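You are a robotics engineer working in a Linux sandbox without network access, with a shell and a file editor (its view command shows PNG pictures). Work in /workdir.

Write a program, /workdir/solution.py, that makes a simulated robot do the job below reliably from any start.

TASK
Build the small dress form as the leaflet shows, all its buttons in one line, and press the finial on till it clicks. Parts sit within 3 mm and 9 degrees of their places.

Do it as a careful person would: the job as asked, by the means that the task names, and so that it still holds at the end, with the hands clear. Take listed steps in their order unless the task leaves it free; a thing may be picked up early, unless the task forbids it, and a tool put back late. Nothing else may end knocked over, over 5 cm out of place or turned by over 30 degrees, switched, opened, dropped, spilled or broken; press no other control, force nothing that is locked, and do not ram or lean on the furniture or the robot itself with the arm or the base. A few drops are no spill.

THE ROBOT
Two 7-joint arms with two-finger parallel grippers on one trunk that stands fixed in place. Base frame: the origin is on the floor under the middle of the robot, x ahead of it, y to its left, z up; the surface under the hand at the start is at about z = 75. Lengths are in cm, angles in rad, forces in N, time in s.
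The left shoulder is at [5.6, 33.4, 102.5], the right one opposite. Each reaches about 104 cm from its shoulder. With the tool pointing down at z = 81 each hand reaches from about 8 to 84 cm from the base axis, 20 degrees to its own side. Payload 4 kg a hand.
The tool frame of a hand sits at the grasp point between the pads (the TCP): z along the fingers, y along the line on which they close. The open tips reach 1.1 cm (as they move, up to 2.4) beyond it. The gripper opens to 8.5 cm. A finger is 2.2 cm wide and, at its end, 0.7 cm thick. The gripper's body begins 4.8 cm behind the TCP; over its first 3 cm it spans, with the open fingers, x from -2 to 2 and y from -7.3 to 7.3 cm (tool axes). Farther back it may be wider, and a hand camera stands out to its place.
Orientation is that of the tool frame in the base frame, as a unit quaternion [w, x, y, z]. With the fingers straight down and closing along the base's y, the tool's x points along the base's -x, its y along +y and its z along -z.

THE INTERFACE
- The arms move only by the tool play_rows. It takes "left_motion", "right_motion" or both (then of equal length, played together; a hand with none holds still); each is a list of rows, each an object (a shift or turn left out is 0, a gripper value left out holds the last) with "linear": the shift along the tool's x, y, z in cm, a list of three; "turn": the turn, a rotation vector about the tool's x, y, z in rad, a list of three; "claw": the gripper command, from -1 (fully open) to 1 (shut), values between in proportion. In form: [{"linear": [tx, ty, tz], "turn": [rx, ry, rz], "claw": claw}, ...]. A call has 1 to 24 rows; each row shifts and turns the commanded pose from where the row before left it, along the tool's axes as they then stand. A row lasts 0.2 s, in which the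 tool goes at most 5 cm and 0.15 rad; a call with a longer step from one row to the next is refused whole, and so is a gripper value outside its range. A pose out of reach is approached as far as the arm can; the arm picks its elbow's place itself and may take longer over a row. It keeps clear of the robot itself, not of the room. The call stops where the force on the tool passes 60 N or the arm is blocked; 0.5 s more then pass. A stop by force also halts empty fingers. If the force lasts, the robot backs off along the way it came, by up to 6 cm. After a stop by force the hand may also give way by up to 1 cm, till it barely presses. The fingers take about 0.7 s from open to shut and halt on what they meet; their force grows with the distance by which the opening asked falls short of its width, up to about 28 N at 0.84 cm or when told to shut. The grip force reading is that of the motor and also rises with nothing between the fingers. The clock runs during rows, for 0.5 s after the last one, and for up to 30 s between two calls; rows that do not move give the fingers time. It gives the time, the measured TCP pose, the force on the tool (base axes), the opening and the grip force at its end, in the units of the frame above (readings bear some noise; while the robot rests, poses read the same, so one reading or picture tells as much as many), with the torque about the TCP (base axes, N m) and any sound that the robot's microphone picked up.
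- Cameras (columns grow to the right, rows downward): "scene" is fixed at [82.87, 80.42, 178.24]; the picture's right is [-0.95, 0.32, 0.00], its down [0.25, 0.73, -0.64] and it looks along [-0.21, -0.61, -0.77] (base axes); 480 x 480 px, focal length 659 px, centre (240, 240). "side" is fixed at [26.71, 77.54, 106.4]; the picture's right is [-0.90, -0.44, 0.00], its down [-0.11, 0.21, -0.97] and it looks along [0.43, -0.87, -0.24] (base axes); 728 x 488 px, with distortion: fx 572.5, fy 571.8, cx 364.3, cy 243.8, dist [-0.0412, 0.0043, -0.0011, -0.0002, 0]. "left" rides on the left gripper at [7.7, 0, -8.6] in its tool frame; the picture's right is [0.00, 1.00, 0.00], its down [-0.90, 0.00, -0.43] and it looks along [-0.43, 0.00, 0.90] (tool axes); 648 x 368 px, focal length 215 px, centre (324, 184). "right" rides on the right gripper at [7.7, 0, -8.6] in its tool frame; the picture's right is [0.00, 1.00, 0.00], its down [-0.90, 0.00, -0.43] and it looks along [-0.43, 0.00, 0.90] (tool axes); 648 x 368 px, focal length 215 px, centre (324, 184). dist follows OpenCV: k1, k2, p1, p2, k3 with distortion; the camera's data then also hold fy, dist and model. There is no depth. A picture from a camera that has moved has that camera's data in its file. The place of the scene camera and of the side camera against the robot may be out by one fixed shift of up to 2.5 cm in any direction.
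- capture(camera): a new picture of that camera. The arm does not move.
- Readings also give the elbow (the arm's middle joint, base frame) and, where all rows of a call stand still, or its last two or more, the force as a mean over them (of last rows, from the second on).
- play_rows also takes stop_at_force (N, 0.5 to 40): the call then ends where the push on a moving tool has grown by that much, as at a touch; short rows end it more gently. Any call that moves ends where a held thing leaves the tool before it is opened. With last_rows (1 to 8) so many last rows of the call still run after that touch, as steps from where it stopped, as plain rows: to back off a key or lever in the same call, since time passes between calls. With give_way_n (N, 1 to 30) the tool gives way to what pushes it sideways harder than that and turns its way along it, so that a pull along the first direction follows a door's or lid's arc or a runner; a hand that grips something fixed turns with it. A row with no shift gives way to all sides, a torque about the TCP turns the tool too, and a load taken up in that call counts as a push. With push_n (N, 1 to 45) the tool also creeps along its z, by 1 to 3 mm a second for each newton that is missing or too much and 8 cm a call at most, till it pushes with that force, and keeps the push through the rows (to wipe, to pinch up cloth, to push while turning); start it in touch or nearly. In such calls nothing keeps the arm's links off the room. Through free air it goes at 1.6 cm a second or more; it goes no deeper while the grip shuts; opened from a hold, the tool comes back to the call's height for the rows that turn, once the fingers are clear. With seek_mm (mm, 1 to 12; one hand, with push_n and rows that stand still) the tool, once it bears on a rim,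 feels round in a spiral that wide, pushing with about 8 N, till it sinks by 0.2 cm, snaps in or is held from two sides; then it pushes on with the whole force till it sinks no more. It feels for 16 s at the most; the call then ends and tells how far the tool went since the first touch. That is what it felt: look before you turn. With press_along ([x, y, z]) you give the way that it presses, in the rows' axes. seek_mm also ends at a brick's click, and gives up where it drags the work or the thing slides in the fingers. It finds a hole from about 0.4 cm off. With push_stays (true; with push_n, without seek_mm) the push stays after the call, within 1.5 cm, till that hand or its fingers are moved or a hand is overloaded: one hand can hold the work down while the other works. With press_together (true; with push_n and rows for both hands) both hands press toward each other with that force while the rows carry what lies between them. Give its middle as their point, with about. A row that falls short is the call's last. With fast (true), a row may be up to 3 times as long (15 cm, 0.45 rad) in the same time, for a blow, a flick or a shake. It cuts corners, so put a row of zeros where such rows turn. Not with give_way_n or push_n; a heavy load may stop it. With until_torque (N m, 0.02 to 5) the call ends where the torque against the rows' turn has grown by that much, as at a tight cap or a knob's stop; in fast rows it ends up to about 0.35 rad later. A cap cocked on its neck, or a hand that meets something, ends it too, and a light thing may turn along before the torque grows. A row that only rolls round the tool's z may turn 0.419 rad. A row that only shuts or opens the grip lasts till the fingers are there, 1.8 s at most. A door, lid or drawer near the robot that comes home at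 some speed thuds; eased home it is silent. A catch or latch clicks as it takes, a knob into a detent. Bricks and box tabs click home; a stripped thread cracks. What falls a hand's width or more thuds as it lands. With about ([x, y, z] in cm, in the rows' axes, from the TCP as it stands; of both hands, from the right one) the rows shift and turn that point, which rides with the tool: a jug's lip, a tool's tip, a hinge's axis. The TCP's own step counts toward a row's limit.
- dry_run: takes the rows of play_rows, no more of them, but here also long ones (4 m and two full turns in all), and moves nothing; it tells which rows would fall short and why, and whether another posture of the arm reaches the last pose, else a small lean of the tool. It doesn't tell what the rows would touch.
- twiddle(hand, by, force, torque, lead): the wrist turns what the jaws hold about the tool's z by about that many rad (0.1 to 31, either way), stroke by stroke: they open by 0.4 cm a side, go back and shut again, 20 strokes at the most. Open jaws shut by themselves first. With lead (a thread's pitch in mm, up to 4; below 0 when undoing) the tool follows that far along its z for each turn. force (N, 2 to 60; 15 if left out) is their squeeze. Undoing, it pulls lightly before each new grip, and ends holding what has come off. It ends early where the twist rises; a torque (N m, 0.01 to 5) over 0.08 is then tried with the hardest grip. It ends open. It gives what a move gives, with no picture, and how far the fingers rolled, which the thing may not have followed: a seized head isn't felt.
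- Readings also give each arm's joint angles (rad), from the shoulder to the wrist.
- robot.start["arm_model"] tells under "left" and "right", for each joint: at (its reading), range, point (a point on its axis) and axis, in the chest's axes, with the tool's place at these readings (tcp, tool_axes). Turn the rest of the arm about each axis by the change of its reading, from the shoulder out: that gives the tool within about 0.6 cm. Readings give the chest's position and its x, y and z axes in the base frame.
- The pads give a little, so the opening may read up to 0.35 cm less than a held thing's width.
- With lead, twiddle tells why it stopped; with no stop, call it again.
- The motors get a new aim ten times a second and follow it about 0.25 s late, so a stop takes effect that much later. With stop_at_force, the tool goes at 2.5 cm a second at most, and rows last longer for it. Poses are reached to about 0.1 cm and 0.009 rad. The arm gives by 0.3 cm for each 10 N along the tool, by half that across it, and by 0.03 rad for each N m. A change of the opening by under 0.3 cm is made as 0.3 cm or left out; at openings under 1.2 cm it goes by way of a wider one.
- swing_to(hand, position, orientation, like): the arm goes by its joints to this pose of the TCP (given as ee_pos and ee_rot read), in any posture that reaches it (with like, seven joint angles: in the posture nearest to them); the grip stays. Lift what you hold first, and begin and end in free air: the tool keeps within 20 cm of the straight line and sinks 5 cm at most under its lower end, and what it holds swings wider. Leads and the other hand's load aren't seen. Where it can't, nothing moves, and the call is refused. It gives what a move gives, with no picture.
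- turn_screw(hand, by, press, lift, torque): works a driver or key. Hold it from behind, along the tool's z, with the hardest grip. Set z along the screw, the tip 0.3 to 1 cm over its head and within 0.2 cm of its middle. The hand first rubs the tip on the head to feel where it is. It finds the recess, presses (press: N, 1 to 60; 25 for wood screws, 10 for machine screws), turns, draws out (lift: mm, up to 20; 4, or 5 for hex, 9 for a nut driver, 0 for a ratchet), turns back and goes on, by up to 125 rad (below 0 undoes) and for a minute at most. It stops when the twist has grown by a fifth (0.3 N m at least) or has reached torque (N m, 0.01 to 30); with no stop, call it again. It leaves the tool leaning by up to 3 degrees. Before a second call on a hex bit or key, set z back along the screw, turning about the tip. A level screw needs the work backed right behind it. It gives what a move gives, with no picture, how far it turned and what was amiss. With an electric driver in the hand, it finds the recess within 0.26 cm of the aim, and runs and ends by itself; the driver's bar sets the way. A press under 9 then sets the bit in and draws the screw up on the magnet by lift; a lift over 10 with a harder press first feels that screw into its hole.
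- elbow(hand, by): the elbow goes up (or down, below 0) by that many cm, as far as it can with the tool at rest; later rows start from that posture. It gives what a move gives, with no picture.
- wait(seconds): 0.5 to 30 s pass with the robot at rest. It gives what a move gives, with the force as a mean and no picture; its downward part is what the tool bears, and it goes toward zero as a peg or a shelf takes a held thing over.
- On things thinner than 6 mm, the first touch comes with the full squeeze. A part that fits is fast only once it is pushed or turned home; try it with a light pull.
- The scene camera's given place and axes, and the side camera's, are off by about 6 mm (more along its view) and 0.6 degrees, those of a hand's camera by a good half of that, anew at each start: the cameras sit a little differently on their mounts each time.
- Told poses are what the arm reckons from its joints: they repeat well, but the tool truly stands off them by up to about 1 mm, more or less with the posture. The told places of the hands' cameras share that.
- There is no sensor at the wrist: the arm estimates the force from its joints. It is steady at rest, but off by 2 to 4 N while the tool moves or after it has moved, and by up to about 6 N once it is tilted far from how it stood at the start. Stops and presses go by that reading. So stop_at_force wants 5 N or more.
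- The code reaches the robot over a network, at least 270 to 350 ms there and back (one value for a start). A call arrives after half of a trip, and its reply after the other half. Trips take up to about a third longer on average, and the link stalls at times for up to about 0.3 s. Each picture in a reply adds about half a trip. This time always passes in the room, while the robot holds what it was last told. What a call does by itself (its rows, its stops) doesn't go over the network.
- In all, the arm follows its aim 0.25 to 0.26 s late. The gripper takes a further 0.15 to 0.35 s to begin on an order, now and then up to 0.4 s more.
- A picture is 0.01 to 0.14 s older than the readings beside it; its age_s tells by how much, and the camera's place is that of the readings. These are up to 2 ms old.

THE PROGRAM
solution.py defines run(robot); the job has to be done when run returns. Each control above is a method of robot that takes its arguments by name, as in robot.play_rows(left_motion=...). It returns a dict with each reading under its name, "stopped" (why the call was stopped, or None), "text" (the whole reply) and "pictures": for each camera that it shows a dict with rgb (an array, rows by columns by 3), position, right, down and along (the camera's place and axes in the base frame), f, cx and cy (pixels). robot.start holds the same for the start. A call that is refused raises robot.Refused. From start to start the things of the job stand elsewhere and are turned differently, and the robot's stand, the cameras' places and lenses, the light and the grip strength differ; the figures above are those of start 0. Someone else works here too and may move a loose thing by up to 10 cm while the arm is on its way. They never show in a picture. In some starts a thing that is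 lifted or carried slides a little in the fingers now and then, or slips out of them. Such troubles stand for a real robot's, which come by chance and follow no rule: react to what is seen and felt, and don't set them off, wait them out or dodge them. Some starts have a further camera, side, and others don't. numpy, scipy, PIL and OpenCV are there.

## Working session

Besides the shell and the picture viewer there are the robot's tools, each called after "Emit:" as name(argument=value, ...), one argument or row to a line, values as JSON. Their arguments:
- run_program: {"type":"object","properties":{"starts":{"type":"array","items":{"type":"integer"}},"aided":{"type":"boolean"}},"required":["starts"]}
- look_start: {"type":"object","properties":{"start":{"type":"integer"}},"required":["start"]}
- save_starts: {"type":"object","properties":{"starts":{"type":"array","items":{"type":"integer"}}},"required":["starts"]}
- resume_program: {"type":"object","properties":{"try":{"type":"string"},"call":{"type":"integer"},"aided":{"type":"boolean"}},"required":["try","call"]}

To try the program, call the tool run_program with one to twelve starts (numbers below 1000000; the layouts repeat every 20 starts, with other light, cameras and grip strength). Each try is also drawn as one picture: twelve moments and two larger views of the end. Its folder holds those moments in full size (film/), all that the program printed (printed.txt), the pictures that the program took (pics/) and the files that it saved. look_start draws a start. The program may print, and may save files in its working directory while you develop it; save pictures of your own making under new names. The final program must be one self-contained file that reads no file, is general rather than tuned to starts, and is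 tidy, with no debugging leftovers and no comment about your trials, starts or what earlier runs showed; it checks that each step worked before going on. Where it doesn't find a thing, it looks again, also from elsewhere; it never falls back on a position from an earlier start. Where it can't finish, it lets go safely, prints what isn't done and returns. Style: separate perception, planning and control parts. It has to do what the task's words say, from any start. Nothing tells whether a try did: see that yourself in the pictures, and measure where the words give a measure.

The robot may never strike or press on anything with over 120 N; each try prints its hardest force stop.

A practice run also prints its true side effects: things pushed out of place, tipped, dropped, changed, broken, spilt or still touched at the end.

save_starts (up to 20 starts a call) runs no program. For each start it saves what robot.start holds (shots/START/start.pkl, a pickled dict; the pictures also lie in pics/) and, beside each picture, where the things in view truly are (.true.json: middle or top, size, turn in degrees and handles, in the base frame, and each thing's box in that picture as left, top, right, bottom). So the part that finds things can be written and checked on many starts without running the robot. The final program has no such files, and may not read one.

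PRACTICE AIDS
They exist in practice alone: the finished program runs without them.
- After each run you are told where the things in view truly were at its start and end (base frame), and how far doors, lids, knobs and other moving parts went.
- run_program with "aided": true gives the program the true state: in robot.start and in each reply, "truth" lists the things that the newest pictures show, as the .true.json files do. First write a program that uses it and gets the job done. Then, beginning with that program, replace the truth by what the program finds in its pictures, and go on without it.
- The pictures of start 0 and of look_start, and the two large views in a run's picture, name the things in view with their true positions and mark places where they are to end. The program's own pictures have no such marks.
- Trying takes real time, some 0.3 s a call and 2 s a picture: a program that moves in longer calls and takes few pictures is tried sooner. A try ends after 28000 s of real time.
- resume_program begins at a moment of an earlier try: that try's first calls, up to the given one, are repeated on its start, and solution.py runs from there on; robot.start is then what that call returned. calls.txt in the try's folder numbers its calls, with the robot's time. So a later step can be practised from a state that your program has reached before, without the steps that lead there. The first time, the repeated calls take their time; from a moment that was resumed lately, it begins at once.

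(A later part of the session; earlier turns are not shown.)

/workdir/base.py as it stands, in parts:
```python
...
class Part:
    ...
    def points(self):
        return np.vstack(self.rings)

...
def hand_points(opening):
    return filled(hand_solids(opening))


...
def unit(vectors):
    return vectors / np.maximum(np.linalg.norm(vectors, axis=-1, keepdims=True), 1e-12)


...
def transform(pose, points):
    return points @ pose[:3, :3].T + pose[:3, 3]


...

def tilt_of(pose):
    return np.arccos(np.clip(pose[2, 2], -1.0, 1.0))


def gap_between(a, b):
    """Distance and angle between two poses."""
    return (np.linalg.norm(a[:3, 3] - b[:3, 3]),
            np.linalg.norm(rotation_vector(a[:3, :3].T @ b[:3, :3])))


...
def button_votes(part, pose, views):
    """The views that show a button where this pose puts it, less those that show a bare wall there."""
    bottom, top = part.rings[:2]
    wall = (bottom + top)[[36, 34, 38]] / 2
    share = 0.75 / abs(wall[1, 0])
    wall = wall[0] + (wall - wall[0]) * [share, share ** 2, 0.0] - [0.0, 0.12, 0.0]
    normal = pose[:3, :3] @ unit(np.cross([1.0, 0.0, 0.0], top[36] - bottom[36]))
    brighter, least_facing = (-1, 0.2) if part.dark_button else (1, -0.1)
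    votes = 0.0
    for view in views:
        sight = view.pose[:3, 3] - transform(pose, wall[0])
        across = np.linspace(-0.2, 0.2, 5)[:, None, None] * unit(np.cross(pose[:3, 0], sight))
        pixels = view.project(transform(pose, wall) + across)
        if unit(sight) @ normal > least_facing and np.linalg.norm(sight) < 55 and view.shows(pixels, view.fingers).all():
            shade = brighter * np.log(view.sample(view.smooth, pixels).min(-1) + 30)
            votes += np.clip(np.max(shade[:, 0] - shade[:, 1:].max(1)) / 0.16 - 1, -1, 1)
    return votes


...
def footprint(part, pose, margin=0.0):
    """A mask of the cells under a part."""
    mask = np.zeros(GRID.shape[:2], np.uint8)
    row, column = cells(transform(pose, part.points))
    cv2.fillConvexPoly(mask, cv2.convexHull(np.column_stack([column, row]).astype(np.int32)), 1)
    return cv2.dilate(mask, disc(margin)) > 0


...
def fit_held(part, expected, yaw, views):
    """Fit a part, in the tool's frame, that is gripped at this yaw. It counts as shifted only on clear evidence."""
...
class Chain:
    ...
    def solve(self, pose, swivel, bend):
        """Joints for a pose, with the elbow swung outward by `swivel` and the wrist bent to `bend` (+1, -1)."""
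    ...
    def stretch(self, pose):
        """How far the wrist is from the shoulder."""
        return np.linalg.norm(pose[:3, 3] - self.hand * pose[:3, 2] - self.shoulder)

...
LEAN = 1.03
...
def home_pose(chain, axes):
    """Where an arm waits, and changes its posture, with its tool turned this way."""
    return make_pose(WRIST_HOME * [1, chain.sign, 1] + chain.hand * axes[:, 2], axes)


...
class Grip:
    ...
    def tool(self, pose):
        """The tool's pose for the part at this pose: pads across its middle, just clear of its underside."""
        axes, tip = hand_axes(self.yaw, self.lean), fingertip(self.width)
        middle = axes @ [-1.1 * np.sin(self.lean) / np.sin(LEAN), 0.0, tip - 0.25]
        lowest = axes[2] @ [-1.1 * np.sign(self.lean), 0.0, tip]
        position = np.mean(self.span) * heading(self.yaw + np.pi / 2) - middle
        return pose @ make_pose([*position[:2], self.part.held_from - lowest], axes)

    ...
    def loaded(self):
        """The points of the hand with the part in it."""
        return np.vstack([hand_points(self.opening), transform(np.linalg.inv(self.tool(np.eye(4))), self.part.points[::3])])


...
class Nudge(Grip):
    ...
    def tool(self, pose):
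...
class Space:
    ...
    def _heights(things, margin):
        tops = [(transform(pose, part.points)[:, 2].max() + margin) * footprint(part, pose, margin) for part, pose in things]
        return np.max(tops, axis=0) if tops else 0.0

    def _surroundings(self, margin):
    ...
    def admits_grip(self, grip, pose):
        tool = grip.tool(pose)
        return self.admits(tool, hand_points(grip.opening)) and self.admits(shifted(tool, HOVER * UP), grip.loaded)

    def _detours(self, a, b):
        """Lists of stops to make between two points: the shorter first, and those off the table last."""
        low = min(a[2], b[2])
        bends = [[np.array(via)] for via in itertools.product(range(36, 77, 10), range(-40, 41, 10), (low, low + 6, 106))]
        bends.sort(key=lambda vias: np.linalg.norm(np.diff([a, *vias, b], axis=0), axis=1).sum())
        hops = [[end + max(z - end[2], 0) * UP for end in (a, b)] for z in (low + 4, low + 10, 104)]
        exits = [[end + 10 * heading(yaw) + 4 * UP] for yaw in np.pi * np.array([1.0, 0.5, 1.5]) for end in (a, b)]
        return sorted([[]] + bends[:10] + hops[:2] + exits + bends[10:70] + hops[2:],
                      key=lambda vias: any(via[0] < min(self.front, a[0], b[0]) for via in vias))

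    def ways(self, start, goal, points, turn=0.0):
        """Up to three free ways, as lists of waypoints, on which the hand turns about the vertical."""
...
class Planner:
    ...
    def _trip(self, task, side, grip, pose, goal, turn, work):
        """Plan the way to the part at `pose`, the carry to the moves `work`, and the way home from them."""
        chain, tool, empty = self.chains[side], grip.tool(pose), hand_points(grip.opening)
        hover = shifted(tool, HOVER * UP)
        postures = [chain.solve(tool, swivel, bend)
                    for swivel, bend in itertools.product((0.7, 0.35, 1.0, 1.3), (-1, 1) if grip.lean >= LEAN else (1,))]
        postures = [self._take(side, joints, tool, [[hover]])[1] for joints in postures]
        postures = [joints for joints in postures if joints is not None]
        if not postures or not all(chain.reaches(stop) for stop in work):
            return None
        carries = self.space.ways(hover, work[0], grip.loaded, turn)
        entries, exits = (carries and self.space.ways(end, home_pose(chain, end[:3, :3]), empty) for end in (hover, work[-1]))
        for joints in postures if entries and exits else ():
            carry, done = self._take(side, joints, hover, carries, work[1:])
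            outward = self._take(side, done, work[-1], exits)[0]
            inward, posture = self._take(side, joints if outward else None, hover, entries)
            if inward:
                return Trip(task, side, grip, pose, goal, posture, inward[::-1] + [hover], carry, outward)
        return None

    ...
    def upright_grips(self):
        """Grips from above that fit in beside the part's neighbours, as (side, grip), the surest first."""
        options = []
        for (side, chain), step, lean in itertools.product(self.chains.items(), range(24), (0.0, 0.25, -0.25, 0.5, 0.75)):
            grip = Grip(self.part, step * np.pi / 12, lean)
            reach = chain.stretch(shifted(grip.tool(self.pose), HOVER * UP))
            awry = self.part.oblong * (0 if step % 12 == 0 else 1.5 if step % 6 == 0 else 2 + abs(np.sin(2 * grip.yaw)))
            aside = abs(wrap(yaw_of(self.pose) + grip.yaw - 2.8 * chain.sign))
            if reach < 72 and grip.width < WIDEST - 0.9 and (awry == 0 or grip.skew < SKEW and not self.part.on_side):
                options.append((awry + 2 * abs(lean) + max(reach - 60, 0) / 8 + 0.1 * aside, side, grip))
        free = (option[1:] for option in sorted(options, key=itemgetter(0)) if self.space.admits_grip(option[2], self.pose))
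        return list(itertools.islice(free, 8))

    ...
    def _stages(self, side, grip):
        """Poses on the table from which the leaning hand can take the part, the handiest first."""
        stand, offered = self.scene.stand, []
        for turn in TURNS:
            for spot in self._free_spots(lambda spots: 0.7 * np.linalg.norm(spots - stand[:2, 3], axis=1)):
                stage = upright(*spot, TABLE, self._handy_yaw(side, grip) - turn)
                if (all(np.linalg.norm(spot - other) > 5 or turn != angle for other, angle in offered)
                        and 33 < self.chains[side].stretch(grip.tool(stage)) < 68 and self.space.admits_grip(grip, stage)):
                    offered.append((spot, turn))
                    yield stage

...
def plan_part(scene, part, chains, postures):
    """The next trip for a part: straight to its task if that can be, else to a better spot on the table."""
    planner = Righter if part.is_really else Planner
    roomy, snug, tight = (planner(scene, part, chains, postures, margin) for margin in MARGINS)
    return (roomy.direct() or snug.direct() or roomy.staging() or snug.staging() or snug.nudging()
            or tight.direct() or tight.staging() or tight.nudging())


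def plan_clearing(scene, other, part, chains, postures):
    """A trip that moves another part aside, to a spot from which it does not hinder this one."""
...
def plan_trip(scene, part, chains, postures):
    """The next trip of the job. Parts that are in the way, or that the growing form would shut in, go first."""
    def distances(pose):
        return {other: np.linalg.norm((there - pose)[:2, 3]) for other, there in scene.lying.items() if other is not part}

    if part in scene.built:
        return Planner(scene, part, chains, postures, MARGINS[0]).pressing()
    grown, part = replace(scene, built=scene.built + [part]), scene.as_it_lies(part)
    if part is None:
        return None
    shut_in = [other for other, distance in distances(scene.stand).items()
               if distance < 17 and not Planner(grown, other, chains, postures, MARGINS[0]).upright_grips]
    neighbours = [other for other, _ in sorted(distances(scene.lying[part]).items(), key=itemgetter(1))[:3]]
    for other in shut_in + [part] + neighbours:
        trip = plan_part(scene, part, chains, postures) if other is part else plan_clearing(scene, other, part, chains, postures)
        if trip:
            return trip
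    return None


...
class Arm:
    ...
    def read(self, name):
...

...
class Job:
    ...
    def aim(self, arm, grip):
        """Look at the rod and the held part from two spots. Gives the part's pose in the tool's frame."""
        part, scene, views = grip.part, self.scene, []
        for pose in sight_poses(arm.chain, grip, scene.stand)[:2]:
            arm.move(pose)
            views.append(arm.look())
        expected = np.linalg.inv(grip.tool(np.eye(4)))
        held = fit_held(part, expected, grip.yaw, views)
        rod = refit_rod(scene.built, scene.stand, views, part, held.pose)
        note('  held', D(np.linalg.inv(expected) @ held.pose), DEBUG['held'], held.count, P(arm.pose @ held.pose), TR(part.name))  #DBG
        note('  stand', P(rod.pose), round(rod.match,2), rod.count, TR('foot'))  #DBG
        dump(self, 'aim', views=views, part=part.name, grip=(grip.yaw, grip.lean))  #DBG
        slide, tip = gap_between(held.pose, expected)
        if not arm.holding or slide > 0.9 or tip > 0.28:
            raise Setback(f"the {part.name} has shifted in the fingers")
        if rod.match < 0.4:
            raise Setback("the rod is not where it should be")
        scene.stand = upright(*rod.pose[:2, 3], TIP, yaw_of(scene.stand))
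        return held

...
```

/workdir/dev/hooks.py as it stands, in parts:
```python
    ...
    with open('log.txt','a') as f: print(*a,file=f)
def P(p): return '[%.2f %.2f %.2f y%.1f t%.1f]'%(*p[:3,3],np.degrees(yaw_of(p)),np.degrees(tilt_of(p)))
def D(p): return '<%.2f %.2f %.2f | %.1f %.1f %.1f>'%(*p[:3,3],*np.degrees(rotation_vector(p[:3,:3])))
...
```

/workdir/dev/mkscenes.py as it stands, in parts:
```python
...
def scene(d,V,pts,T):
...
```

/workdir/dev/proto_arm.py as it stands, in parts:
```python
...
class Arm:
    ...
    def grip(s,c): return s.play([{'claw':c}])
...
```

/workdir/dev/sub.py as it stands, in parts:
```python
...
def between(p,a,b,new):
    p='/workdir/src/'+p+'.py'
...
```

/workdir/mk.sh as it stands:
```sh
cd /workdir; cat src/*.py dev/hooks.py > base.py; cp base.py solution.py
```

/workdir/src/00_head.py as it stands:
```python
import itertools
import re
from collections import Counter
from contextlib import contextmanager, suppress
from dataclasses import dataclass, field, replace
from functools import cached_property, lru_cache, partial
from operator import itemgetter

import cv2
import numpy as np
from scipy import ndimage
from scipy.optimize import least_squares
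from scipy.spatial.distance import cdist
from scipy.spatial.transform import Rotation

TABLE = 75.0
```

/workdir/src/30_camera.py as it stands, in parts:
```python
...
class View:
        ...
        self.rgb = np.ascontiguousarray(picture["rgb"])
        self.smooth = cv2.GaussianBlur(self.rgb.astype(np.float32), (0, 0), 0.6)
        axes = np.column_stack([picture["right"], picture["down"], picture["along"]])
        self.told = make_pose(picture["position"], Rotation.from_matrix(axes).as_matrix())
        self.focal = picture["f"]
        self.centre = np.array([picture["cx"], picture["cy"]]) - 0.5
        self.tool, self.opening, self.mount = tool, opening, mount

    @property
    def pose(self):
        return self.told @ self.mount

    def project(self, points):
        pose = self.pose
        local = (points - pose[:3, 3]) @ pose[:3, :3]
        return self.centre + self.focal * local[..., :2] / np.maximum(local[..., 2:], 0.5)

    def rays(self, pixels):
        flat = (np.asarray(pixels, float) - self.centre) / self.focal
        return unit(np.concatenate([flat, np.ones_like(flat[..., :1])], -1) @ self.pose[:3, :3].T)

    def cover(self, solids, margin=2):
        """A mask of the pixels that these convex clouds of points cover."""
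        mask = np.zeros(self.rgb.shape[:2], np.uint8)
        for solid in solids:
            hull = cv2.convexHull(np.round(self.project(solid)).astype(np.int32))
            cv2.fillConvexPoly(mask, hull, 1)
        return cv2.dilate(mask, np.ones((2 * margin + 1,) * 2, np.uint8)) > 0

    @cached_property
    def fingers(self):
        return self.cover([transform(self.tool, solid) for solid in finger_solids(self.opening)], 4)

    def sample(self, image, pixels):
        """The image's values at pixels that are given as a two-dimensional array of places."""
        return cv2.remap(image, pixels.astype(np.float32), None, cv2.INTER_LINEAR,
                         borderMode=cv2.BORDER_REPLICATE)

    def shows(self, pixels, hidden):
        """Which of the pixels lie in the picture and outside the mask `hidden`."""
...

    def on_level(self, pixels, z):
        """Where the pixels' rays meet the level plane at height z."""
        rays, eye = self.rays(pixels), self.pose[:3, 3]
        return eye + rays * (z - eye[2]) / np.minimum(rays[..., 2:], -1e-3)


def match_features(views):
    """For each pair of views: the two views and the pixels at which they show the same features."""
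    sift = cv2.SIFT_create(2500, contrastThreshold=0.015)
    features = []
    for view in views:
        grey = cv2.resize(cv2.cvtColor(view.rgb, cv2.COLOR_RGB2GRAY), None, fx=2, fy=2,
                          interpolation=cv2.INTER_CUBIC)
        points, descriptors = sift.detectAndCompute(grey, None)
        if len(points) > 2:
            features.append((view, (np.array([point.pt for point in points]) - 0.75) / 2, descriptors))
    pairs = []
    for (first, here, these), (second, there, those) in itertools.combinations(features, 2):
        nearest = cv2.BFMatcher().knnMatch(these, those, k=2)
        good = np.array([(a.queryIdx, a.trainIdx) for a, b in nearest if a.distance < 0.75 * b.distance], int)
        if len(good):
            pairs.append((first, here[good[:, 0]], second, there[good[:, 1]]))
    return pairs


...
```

```bash
cd /workdir && python - <<'E'
from dev.sub import *
import re
# dev-only helpers out of the source
between('20_geometry','def tilt_of','def gap_between','')
s=open('src/30_camera.py').read(); i=s.index('\n    def on_level'); j=s.index('\n\ndef match_features'); open('src/30_camera.py','w').write(s[:i]+s[j:])
h=open('dev/hooks.py').read(); open('dev/hooks.py','w').write(h.replace("def P(p)","def tilt_of(p): return np.arccos(np.clip(p[2,2],-1,1))\ndef P(p)",1))
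sub('33_find','''        if unit(sight) @ normal > least_facing and np.linalg.norm(sight) < 55 and view.shows(pixels, view.fingers).all():
''','''        in_sight = unit(sight) @ normal > least_facing and np.linalg.norm(sight) < 55
        if in_sight and view.shows(pixels, view.fingers).all():
''')
sub('42_plan','''        return np.vstack([hand_points(self.opening), transform(np.linalg.inv(self.tool(np.eye(4))), self.part.points[::3])])
''','''        return np.vstack([hand_points(self.opening), transform(self.held, self.part.points[::3])])
''')
sub('42_plan','''    @cached_property
    def loaded(self):''','''    @property
    def held(self):
        """The part's pose in the tool's frame."""
        return np.linalg.inv(self.tool(np.eye(4)))

    @cached_property
    def loaded(self):''')
sub('60_job','''        expected = np.linalg.inv(grip.tool(np.eye(4)))
        held = fit_held(part, expected, grip.yaw, views)''','''        held = fit_held(part, grip.held, grip.yaw, views)''')
sub('60_job','np.linalg.inv(expected) @ held.pose','np.linalg.inv(grip.held) @ held.pose')
sub('60_job','gap_between(held.pose, expected)','gap_between(held.pose, grip.held)')
sub('42_plan','''        tops = [(transform(pose, part.points)[:, 2].max() + margin) * footprint(part, pose, margin) for part, pose in things]
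''','''        tops = [(transform(pose, part.points)[:, 2].max() + margin) * footprint(part, pose, margin)
                for part, pose in things]
''')
sub('42_plan','''        bends = [[np.array(via)] for via in itertools.product(range(36, 77, 10), range(-40, 41, 10), (low, low + 6, 106))]
''','''        lattice = itertools.product(range(36, 77, 10), range(-40, 41, 10), (low, low + 6, 106))
        bends = [[np.array(via)] for via in lattice]
''')
sub('42_plan','''        postures = [chain.solve(tool, swivel, bend)
                    for swivel, bend in itertools.product((0.7, 0.35, 1.0, 1.3), (-1, 1) if grip.lean >= LEAN else (1,))]
''','''        bends = (-1, 1) if grip.lean >= LEAN else (1,)
        postures = [chain.solve(tool, swivel, bend) for swivel in (0.7, 0.35, 1.0, 1.3) for bend in bends]
''')
sub('42_plan','''        entries, exits = (carries and self.space.ways(end, home_pose(chain, end[:3, :3]), empty) for end in (hover, work[-1]))
''','''        entries, exits = (carries and self.space.ways(end, home_pose(chain, end[:3, :3]), empty)
                          for end in (hover, work[-1]))
''')
sub('42_plan','''        options = []
        for (side, chain), step, lean in itertools.product(self.chains.items(), range(24), (0.0, 0.25, -0.25, 0.5, 0.75)):
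''','''        options, leans = [], (0.0, 0.25, -0.25, 0.5, 0.75)
        for (side, chain), step, lean in itertools.product(self.chains.items(), range(24), leans):
''')
sub('42_plan','''        free = (option[1:] for option in sorted(options, key=itemgetter(0)) if self.space.admits_grip(option[2], self.pose))
''','''        options.sort(key=itemgetter(0))
        free = ((side, grip) for _, side, grip in options if self.space.admits_grip(grip, self.pose))
''')
sub('42_plan','''                if (all(np.linalg.norm(spot - other) > 5 or turn != angle for other, angle in offered)
                        and 33 < self.chains[side].stretch(grip.tool(stage)) < 68 and self.space.admits_grip(grip, stage)):
''','''                if (all(np.linalg.norm(spot - other) > 5 or turn != angle for other, angle in offered)
                        and 33 < self.chains[side].stretch(grip.tool(stage)) < 68
                        and self.space.admits_grip(grip, stage)):
''')
sub('42_plan','''        return {other: np.linalg.norm((there - pose)[:2, 3]) for other, there in scene.lying.items() if other is not part}
''','''        return {other: np.linalg.norm((there - pose)[:2, 3])
                for other, there in scene.lying.items() if other is not part}
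''')
sub('42_plan','''        trip = plan_part(scene, part, chains, postures) if other is part else plan_clearing(scene, other, part, chains, postures)
''','''        if other is part:
            trip = plan_part(scene, part, chains, postures)
        else:
            trip = plan_clearing(scene, other, part, chains, postures)
''')
h=open('src/00_head.py').read()
open('src/00_head.py','w').write('''"""Build the small dress form: thread its parts onto the rod in the leaflet's order and press the finial home.

The hands' cameras survey the table, and the outline of each part is fitted to their pictures. A part that lies
awkwardly is first set down where, and as, a leaning hand can take it. That hand sights the rod and the held part,
runs the part down the rod by touch, lets go and looks whether it sits there. All slices go on with their buttons
to the same side. After a setback the part is put back, the table is surveyed anew and the step is planned again.
"""

'''+h)
E
sh mk.sh; awk 'length>120{print FILENAME":"FNR": "length": "$0}' src/*.py | grep -v '#DBG'; cat dev/evalface.py
```

```text
from dev.runs import *
from collections import defaultdict
import base; base.note=lambda *a:None
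R=defaultdict(list); N={'shoulder slice':'cream shoulder slice'}
for run in sys.argv[1:]:
    for d in dumps(run,'survey'):
        V=d['views']
        for n,pose in d['lying'].items():
            p=BY[n]; t=d['truth'].get(N.get(n,n))
            if not p.keyed or p.is_really or t is None: continue
            for W,tag in ((V[:12],''),(V,'+'))[:1+(len(V)>12)]:
                q,s=facing_of(p,pose,W)
                ok=abs(wrap(yaw_of(q)-np.radians(t['yaw'])))<1
                R[n+tag].append((round(float(s if ok else -s),1),d['file'][:11]))
for n,v in R.items(): print('%-16s'%n,len(v),sorted(v)[:4])
```

```bash
cd /workdir && export OMP_NUM_THREADS=1 OPENBLAS_NUM_THREADS=1; (python -m dev.evalface 013 017 027 > /tmp/a.txt 2>&1 & python -m dev.evalface 021 025 > /tmp/b.txt 2>&1; wait); cat /tmp/a.txt /tmp/b.txt
```

```text
pink slice       24 [(3.9, '027_start16'), (4.0, '017_start8/'), (4.6, '017_start10'), (5.2, '013_start2/')]
purple slice     25 [(4.0, '017_start3/'), (6.2, '017_start9/'), (7.1, '027_start13'), (7.3, '017_start7/')]
green slice      23 [(5.4, '017_start7/'), (5.5, '017_start7/'), (5.7, '017_start10'), (5.7, '017_start7/')]
shoulder slice   36 [(1.2, '017_start3/'), (1.9, '013_start4/'), (2.0, '017_start10'), (2.0, '017_start3/')]
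orange slice     25 [(5.7, '017_start9/'), (6.0, '017_start3/'), (6.1, '017_start7/'), (6.5, '017_start7/')]
blue slice       17 [(2.7, '017_start8/'), (2.8, '017_start10'), (3.6, '027_start16'), (4.0, '017_start5/')]
teal slice       33 [(9.7, '027_start16'), (10.7, '027_start16'), (10.8, '017_start8/'), (11.4, '017_start8/')]
red slice        35 [(6.6, '017_start5/'), (6.6, '017_start5/'), (7.0, '013_start2/'), (7.1, '013_start1/')]
yellow slice     23 [(3.0, '017_start7/'), (4.0, '013_start6/'), (4.0, '027_start16'), (4.4, '017_start5/')]
purple slice+    2 [(9.6, '017_start3/'), (13.5, '013_start6/')]
shoulder slice+  5 [(5.7, '017_start3/'), (8.0, '013_start6/'), (8.0, '017_start10'), (8.3, '027_start13')]
blue slice+      2 [(9.3, '013_start6/'), (10.9, '017_start3/')]
red slice+       5 [(16.6, '027_start13'), (17.4, '017_start8/'), (21.5, '017_start10'), (21.9, '017_start3/')]
pink slice+      2 [(14.5, '017_start3/'), (15.8, '013_start6/')]
teal slice+      4 [(17.0, '017_start8/'), (27.1, '013_start6/'), (29.3, '017_start3/'), (30.6, '027_start13')]
orange slice+    2 [(8.6, '017_start3/'), (13.5, '013_start6/')]
yellow slice+    2 [(10.9, '017_start3/'), (12.3, '013_start6/')]
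green slice+     2 [(18.7, '017_start3/'), (19.7, '013_start6/')]
yellow slice     17 [(4.0, '025_start16'), (4.0, '025_start16'), (4.9, '021_start15'), (5.0, '021_start11')]
pink slice       19 [(5.2, '025_start16'), (5.4, '021_start14'), (5.8, '021_start14'), (6.0, '025_start16')]
blue slice       14 [(3.0, '025_start17'), (3.6, '025_start16'), (3.6, '025_start19'), (3.8, '025_start16')]
shoulder slice   39 [(1.5, '021_start15'), (1.5, '025_start60'), (1.6, '025_start17'), (1.7, '025_start17')]
green slice      19 [(4.8, '021_start11'), (5.7, '025_start17'), (5.9, '025_start17'), (6.1, '025_start60')]
red slice        39 [(7.3, '021_start15'), (7.4, '021_start14'), (7.7, '021_start11'), (7.8, '021_start15')]
teal slice       31 [(9.5, '025_start16'), (9.5, '025_start16'), (9.8, '025_start16'), (10.0, '025_start16')]
purple slice     19 [(5.7, '025_start17'), (5.8, '025_start17'), (6.0, '025_start17'), (6.5, '025_start17')]
orange slice     19 [(6.8, '021_start11'), (7.3, '021_start13'), (8.2, '021_start12'), (8.2, '025_start16')]
shoulder slice+  13 [(4.2, '025_start17'), (4.6, '021_start15'), (4.6, '025_start17'), (4.6, '025_start17')]
red slice+       13 [(12.2, '021_start15'), (14.8, '025_start17'), (15.0, '025_start17'), (15.3, '025_start17')]
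purple slice+    8 [(6.7, '025_start17'), (6.8, '025_start17'), (6.9, '025_start17'), (7.2, '025_start17')]
orange slice+    8 [(10.9, '021_start15'), (11.1, '025_start17'), (12.5, '025_start16'), (12.6, '025_start17')]
green slice+     8 [(13.4, '025_start17'), (13.7, '025_start17'), (13.7, '025_start17'), (13.8, '025_start60')]
blue slice+      4 [(6.9, '025_start17'), (7.8, '021_start14'), (8.4, '025_start16'), (13.6, '025_start60')]
yellow slice+    6 [(8.5, '025_start60'), (9.6, '025_start16'), (14.6, '021_start14'), (14.6, '025_start17')]
pink slice+      8 [(8.2, '021_start14'), (10.4, '025_start16'), (12.1, '025_start17'), (12.3, '025_start17')]
teal slice+      8 [(17.5, '025_start16'), (23.8, '025_start17'), (25.2, '025_start17'), (25.3, '021_start15')]
```

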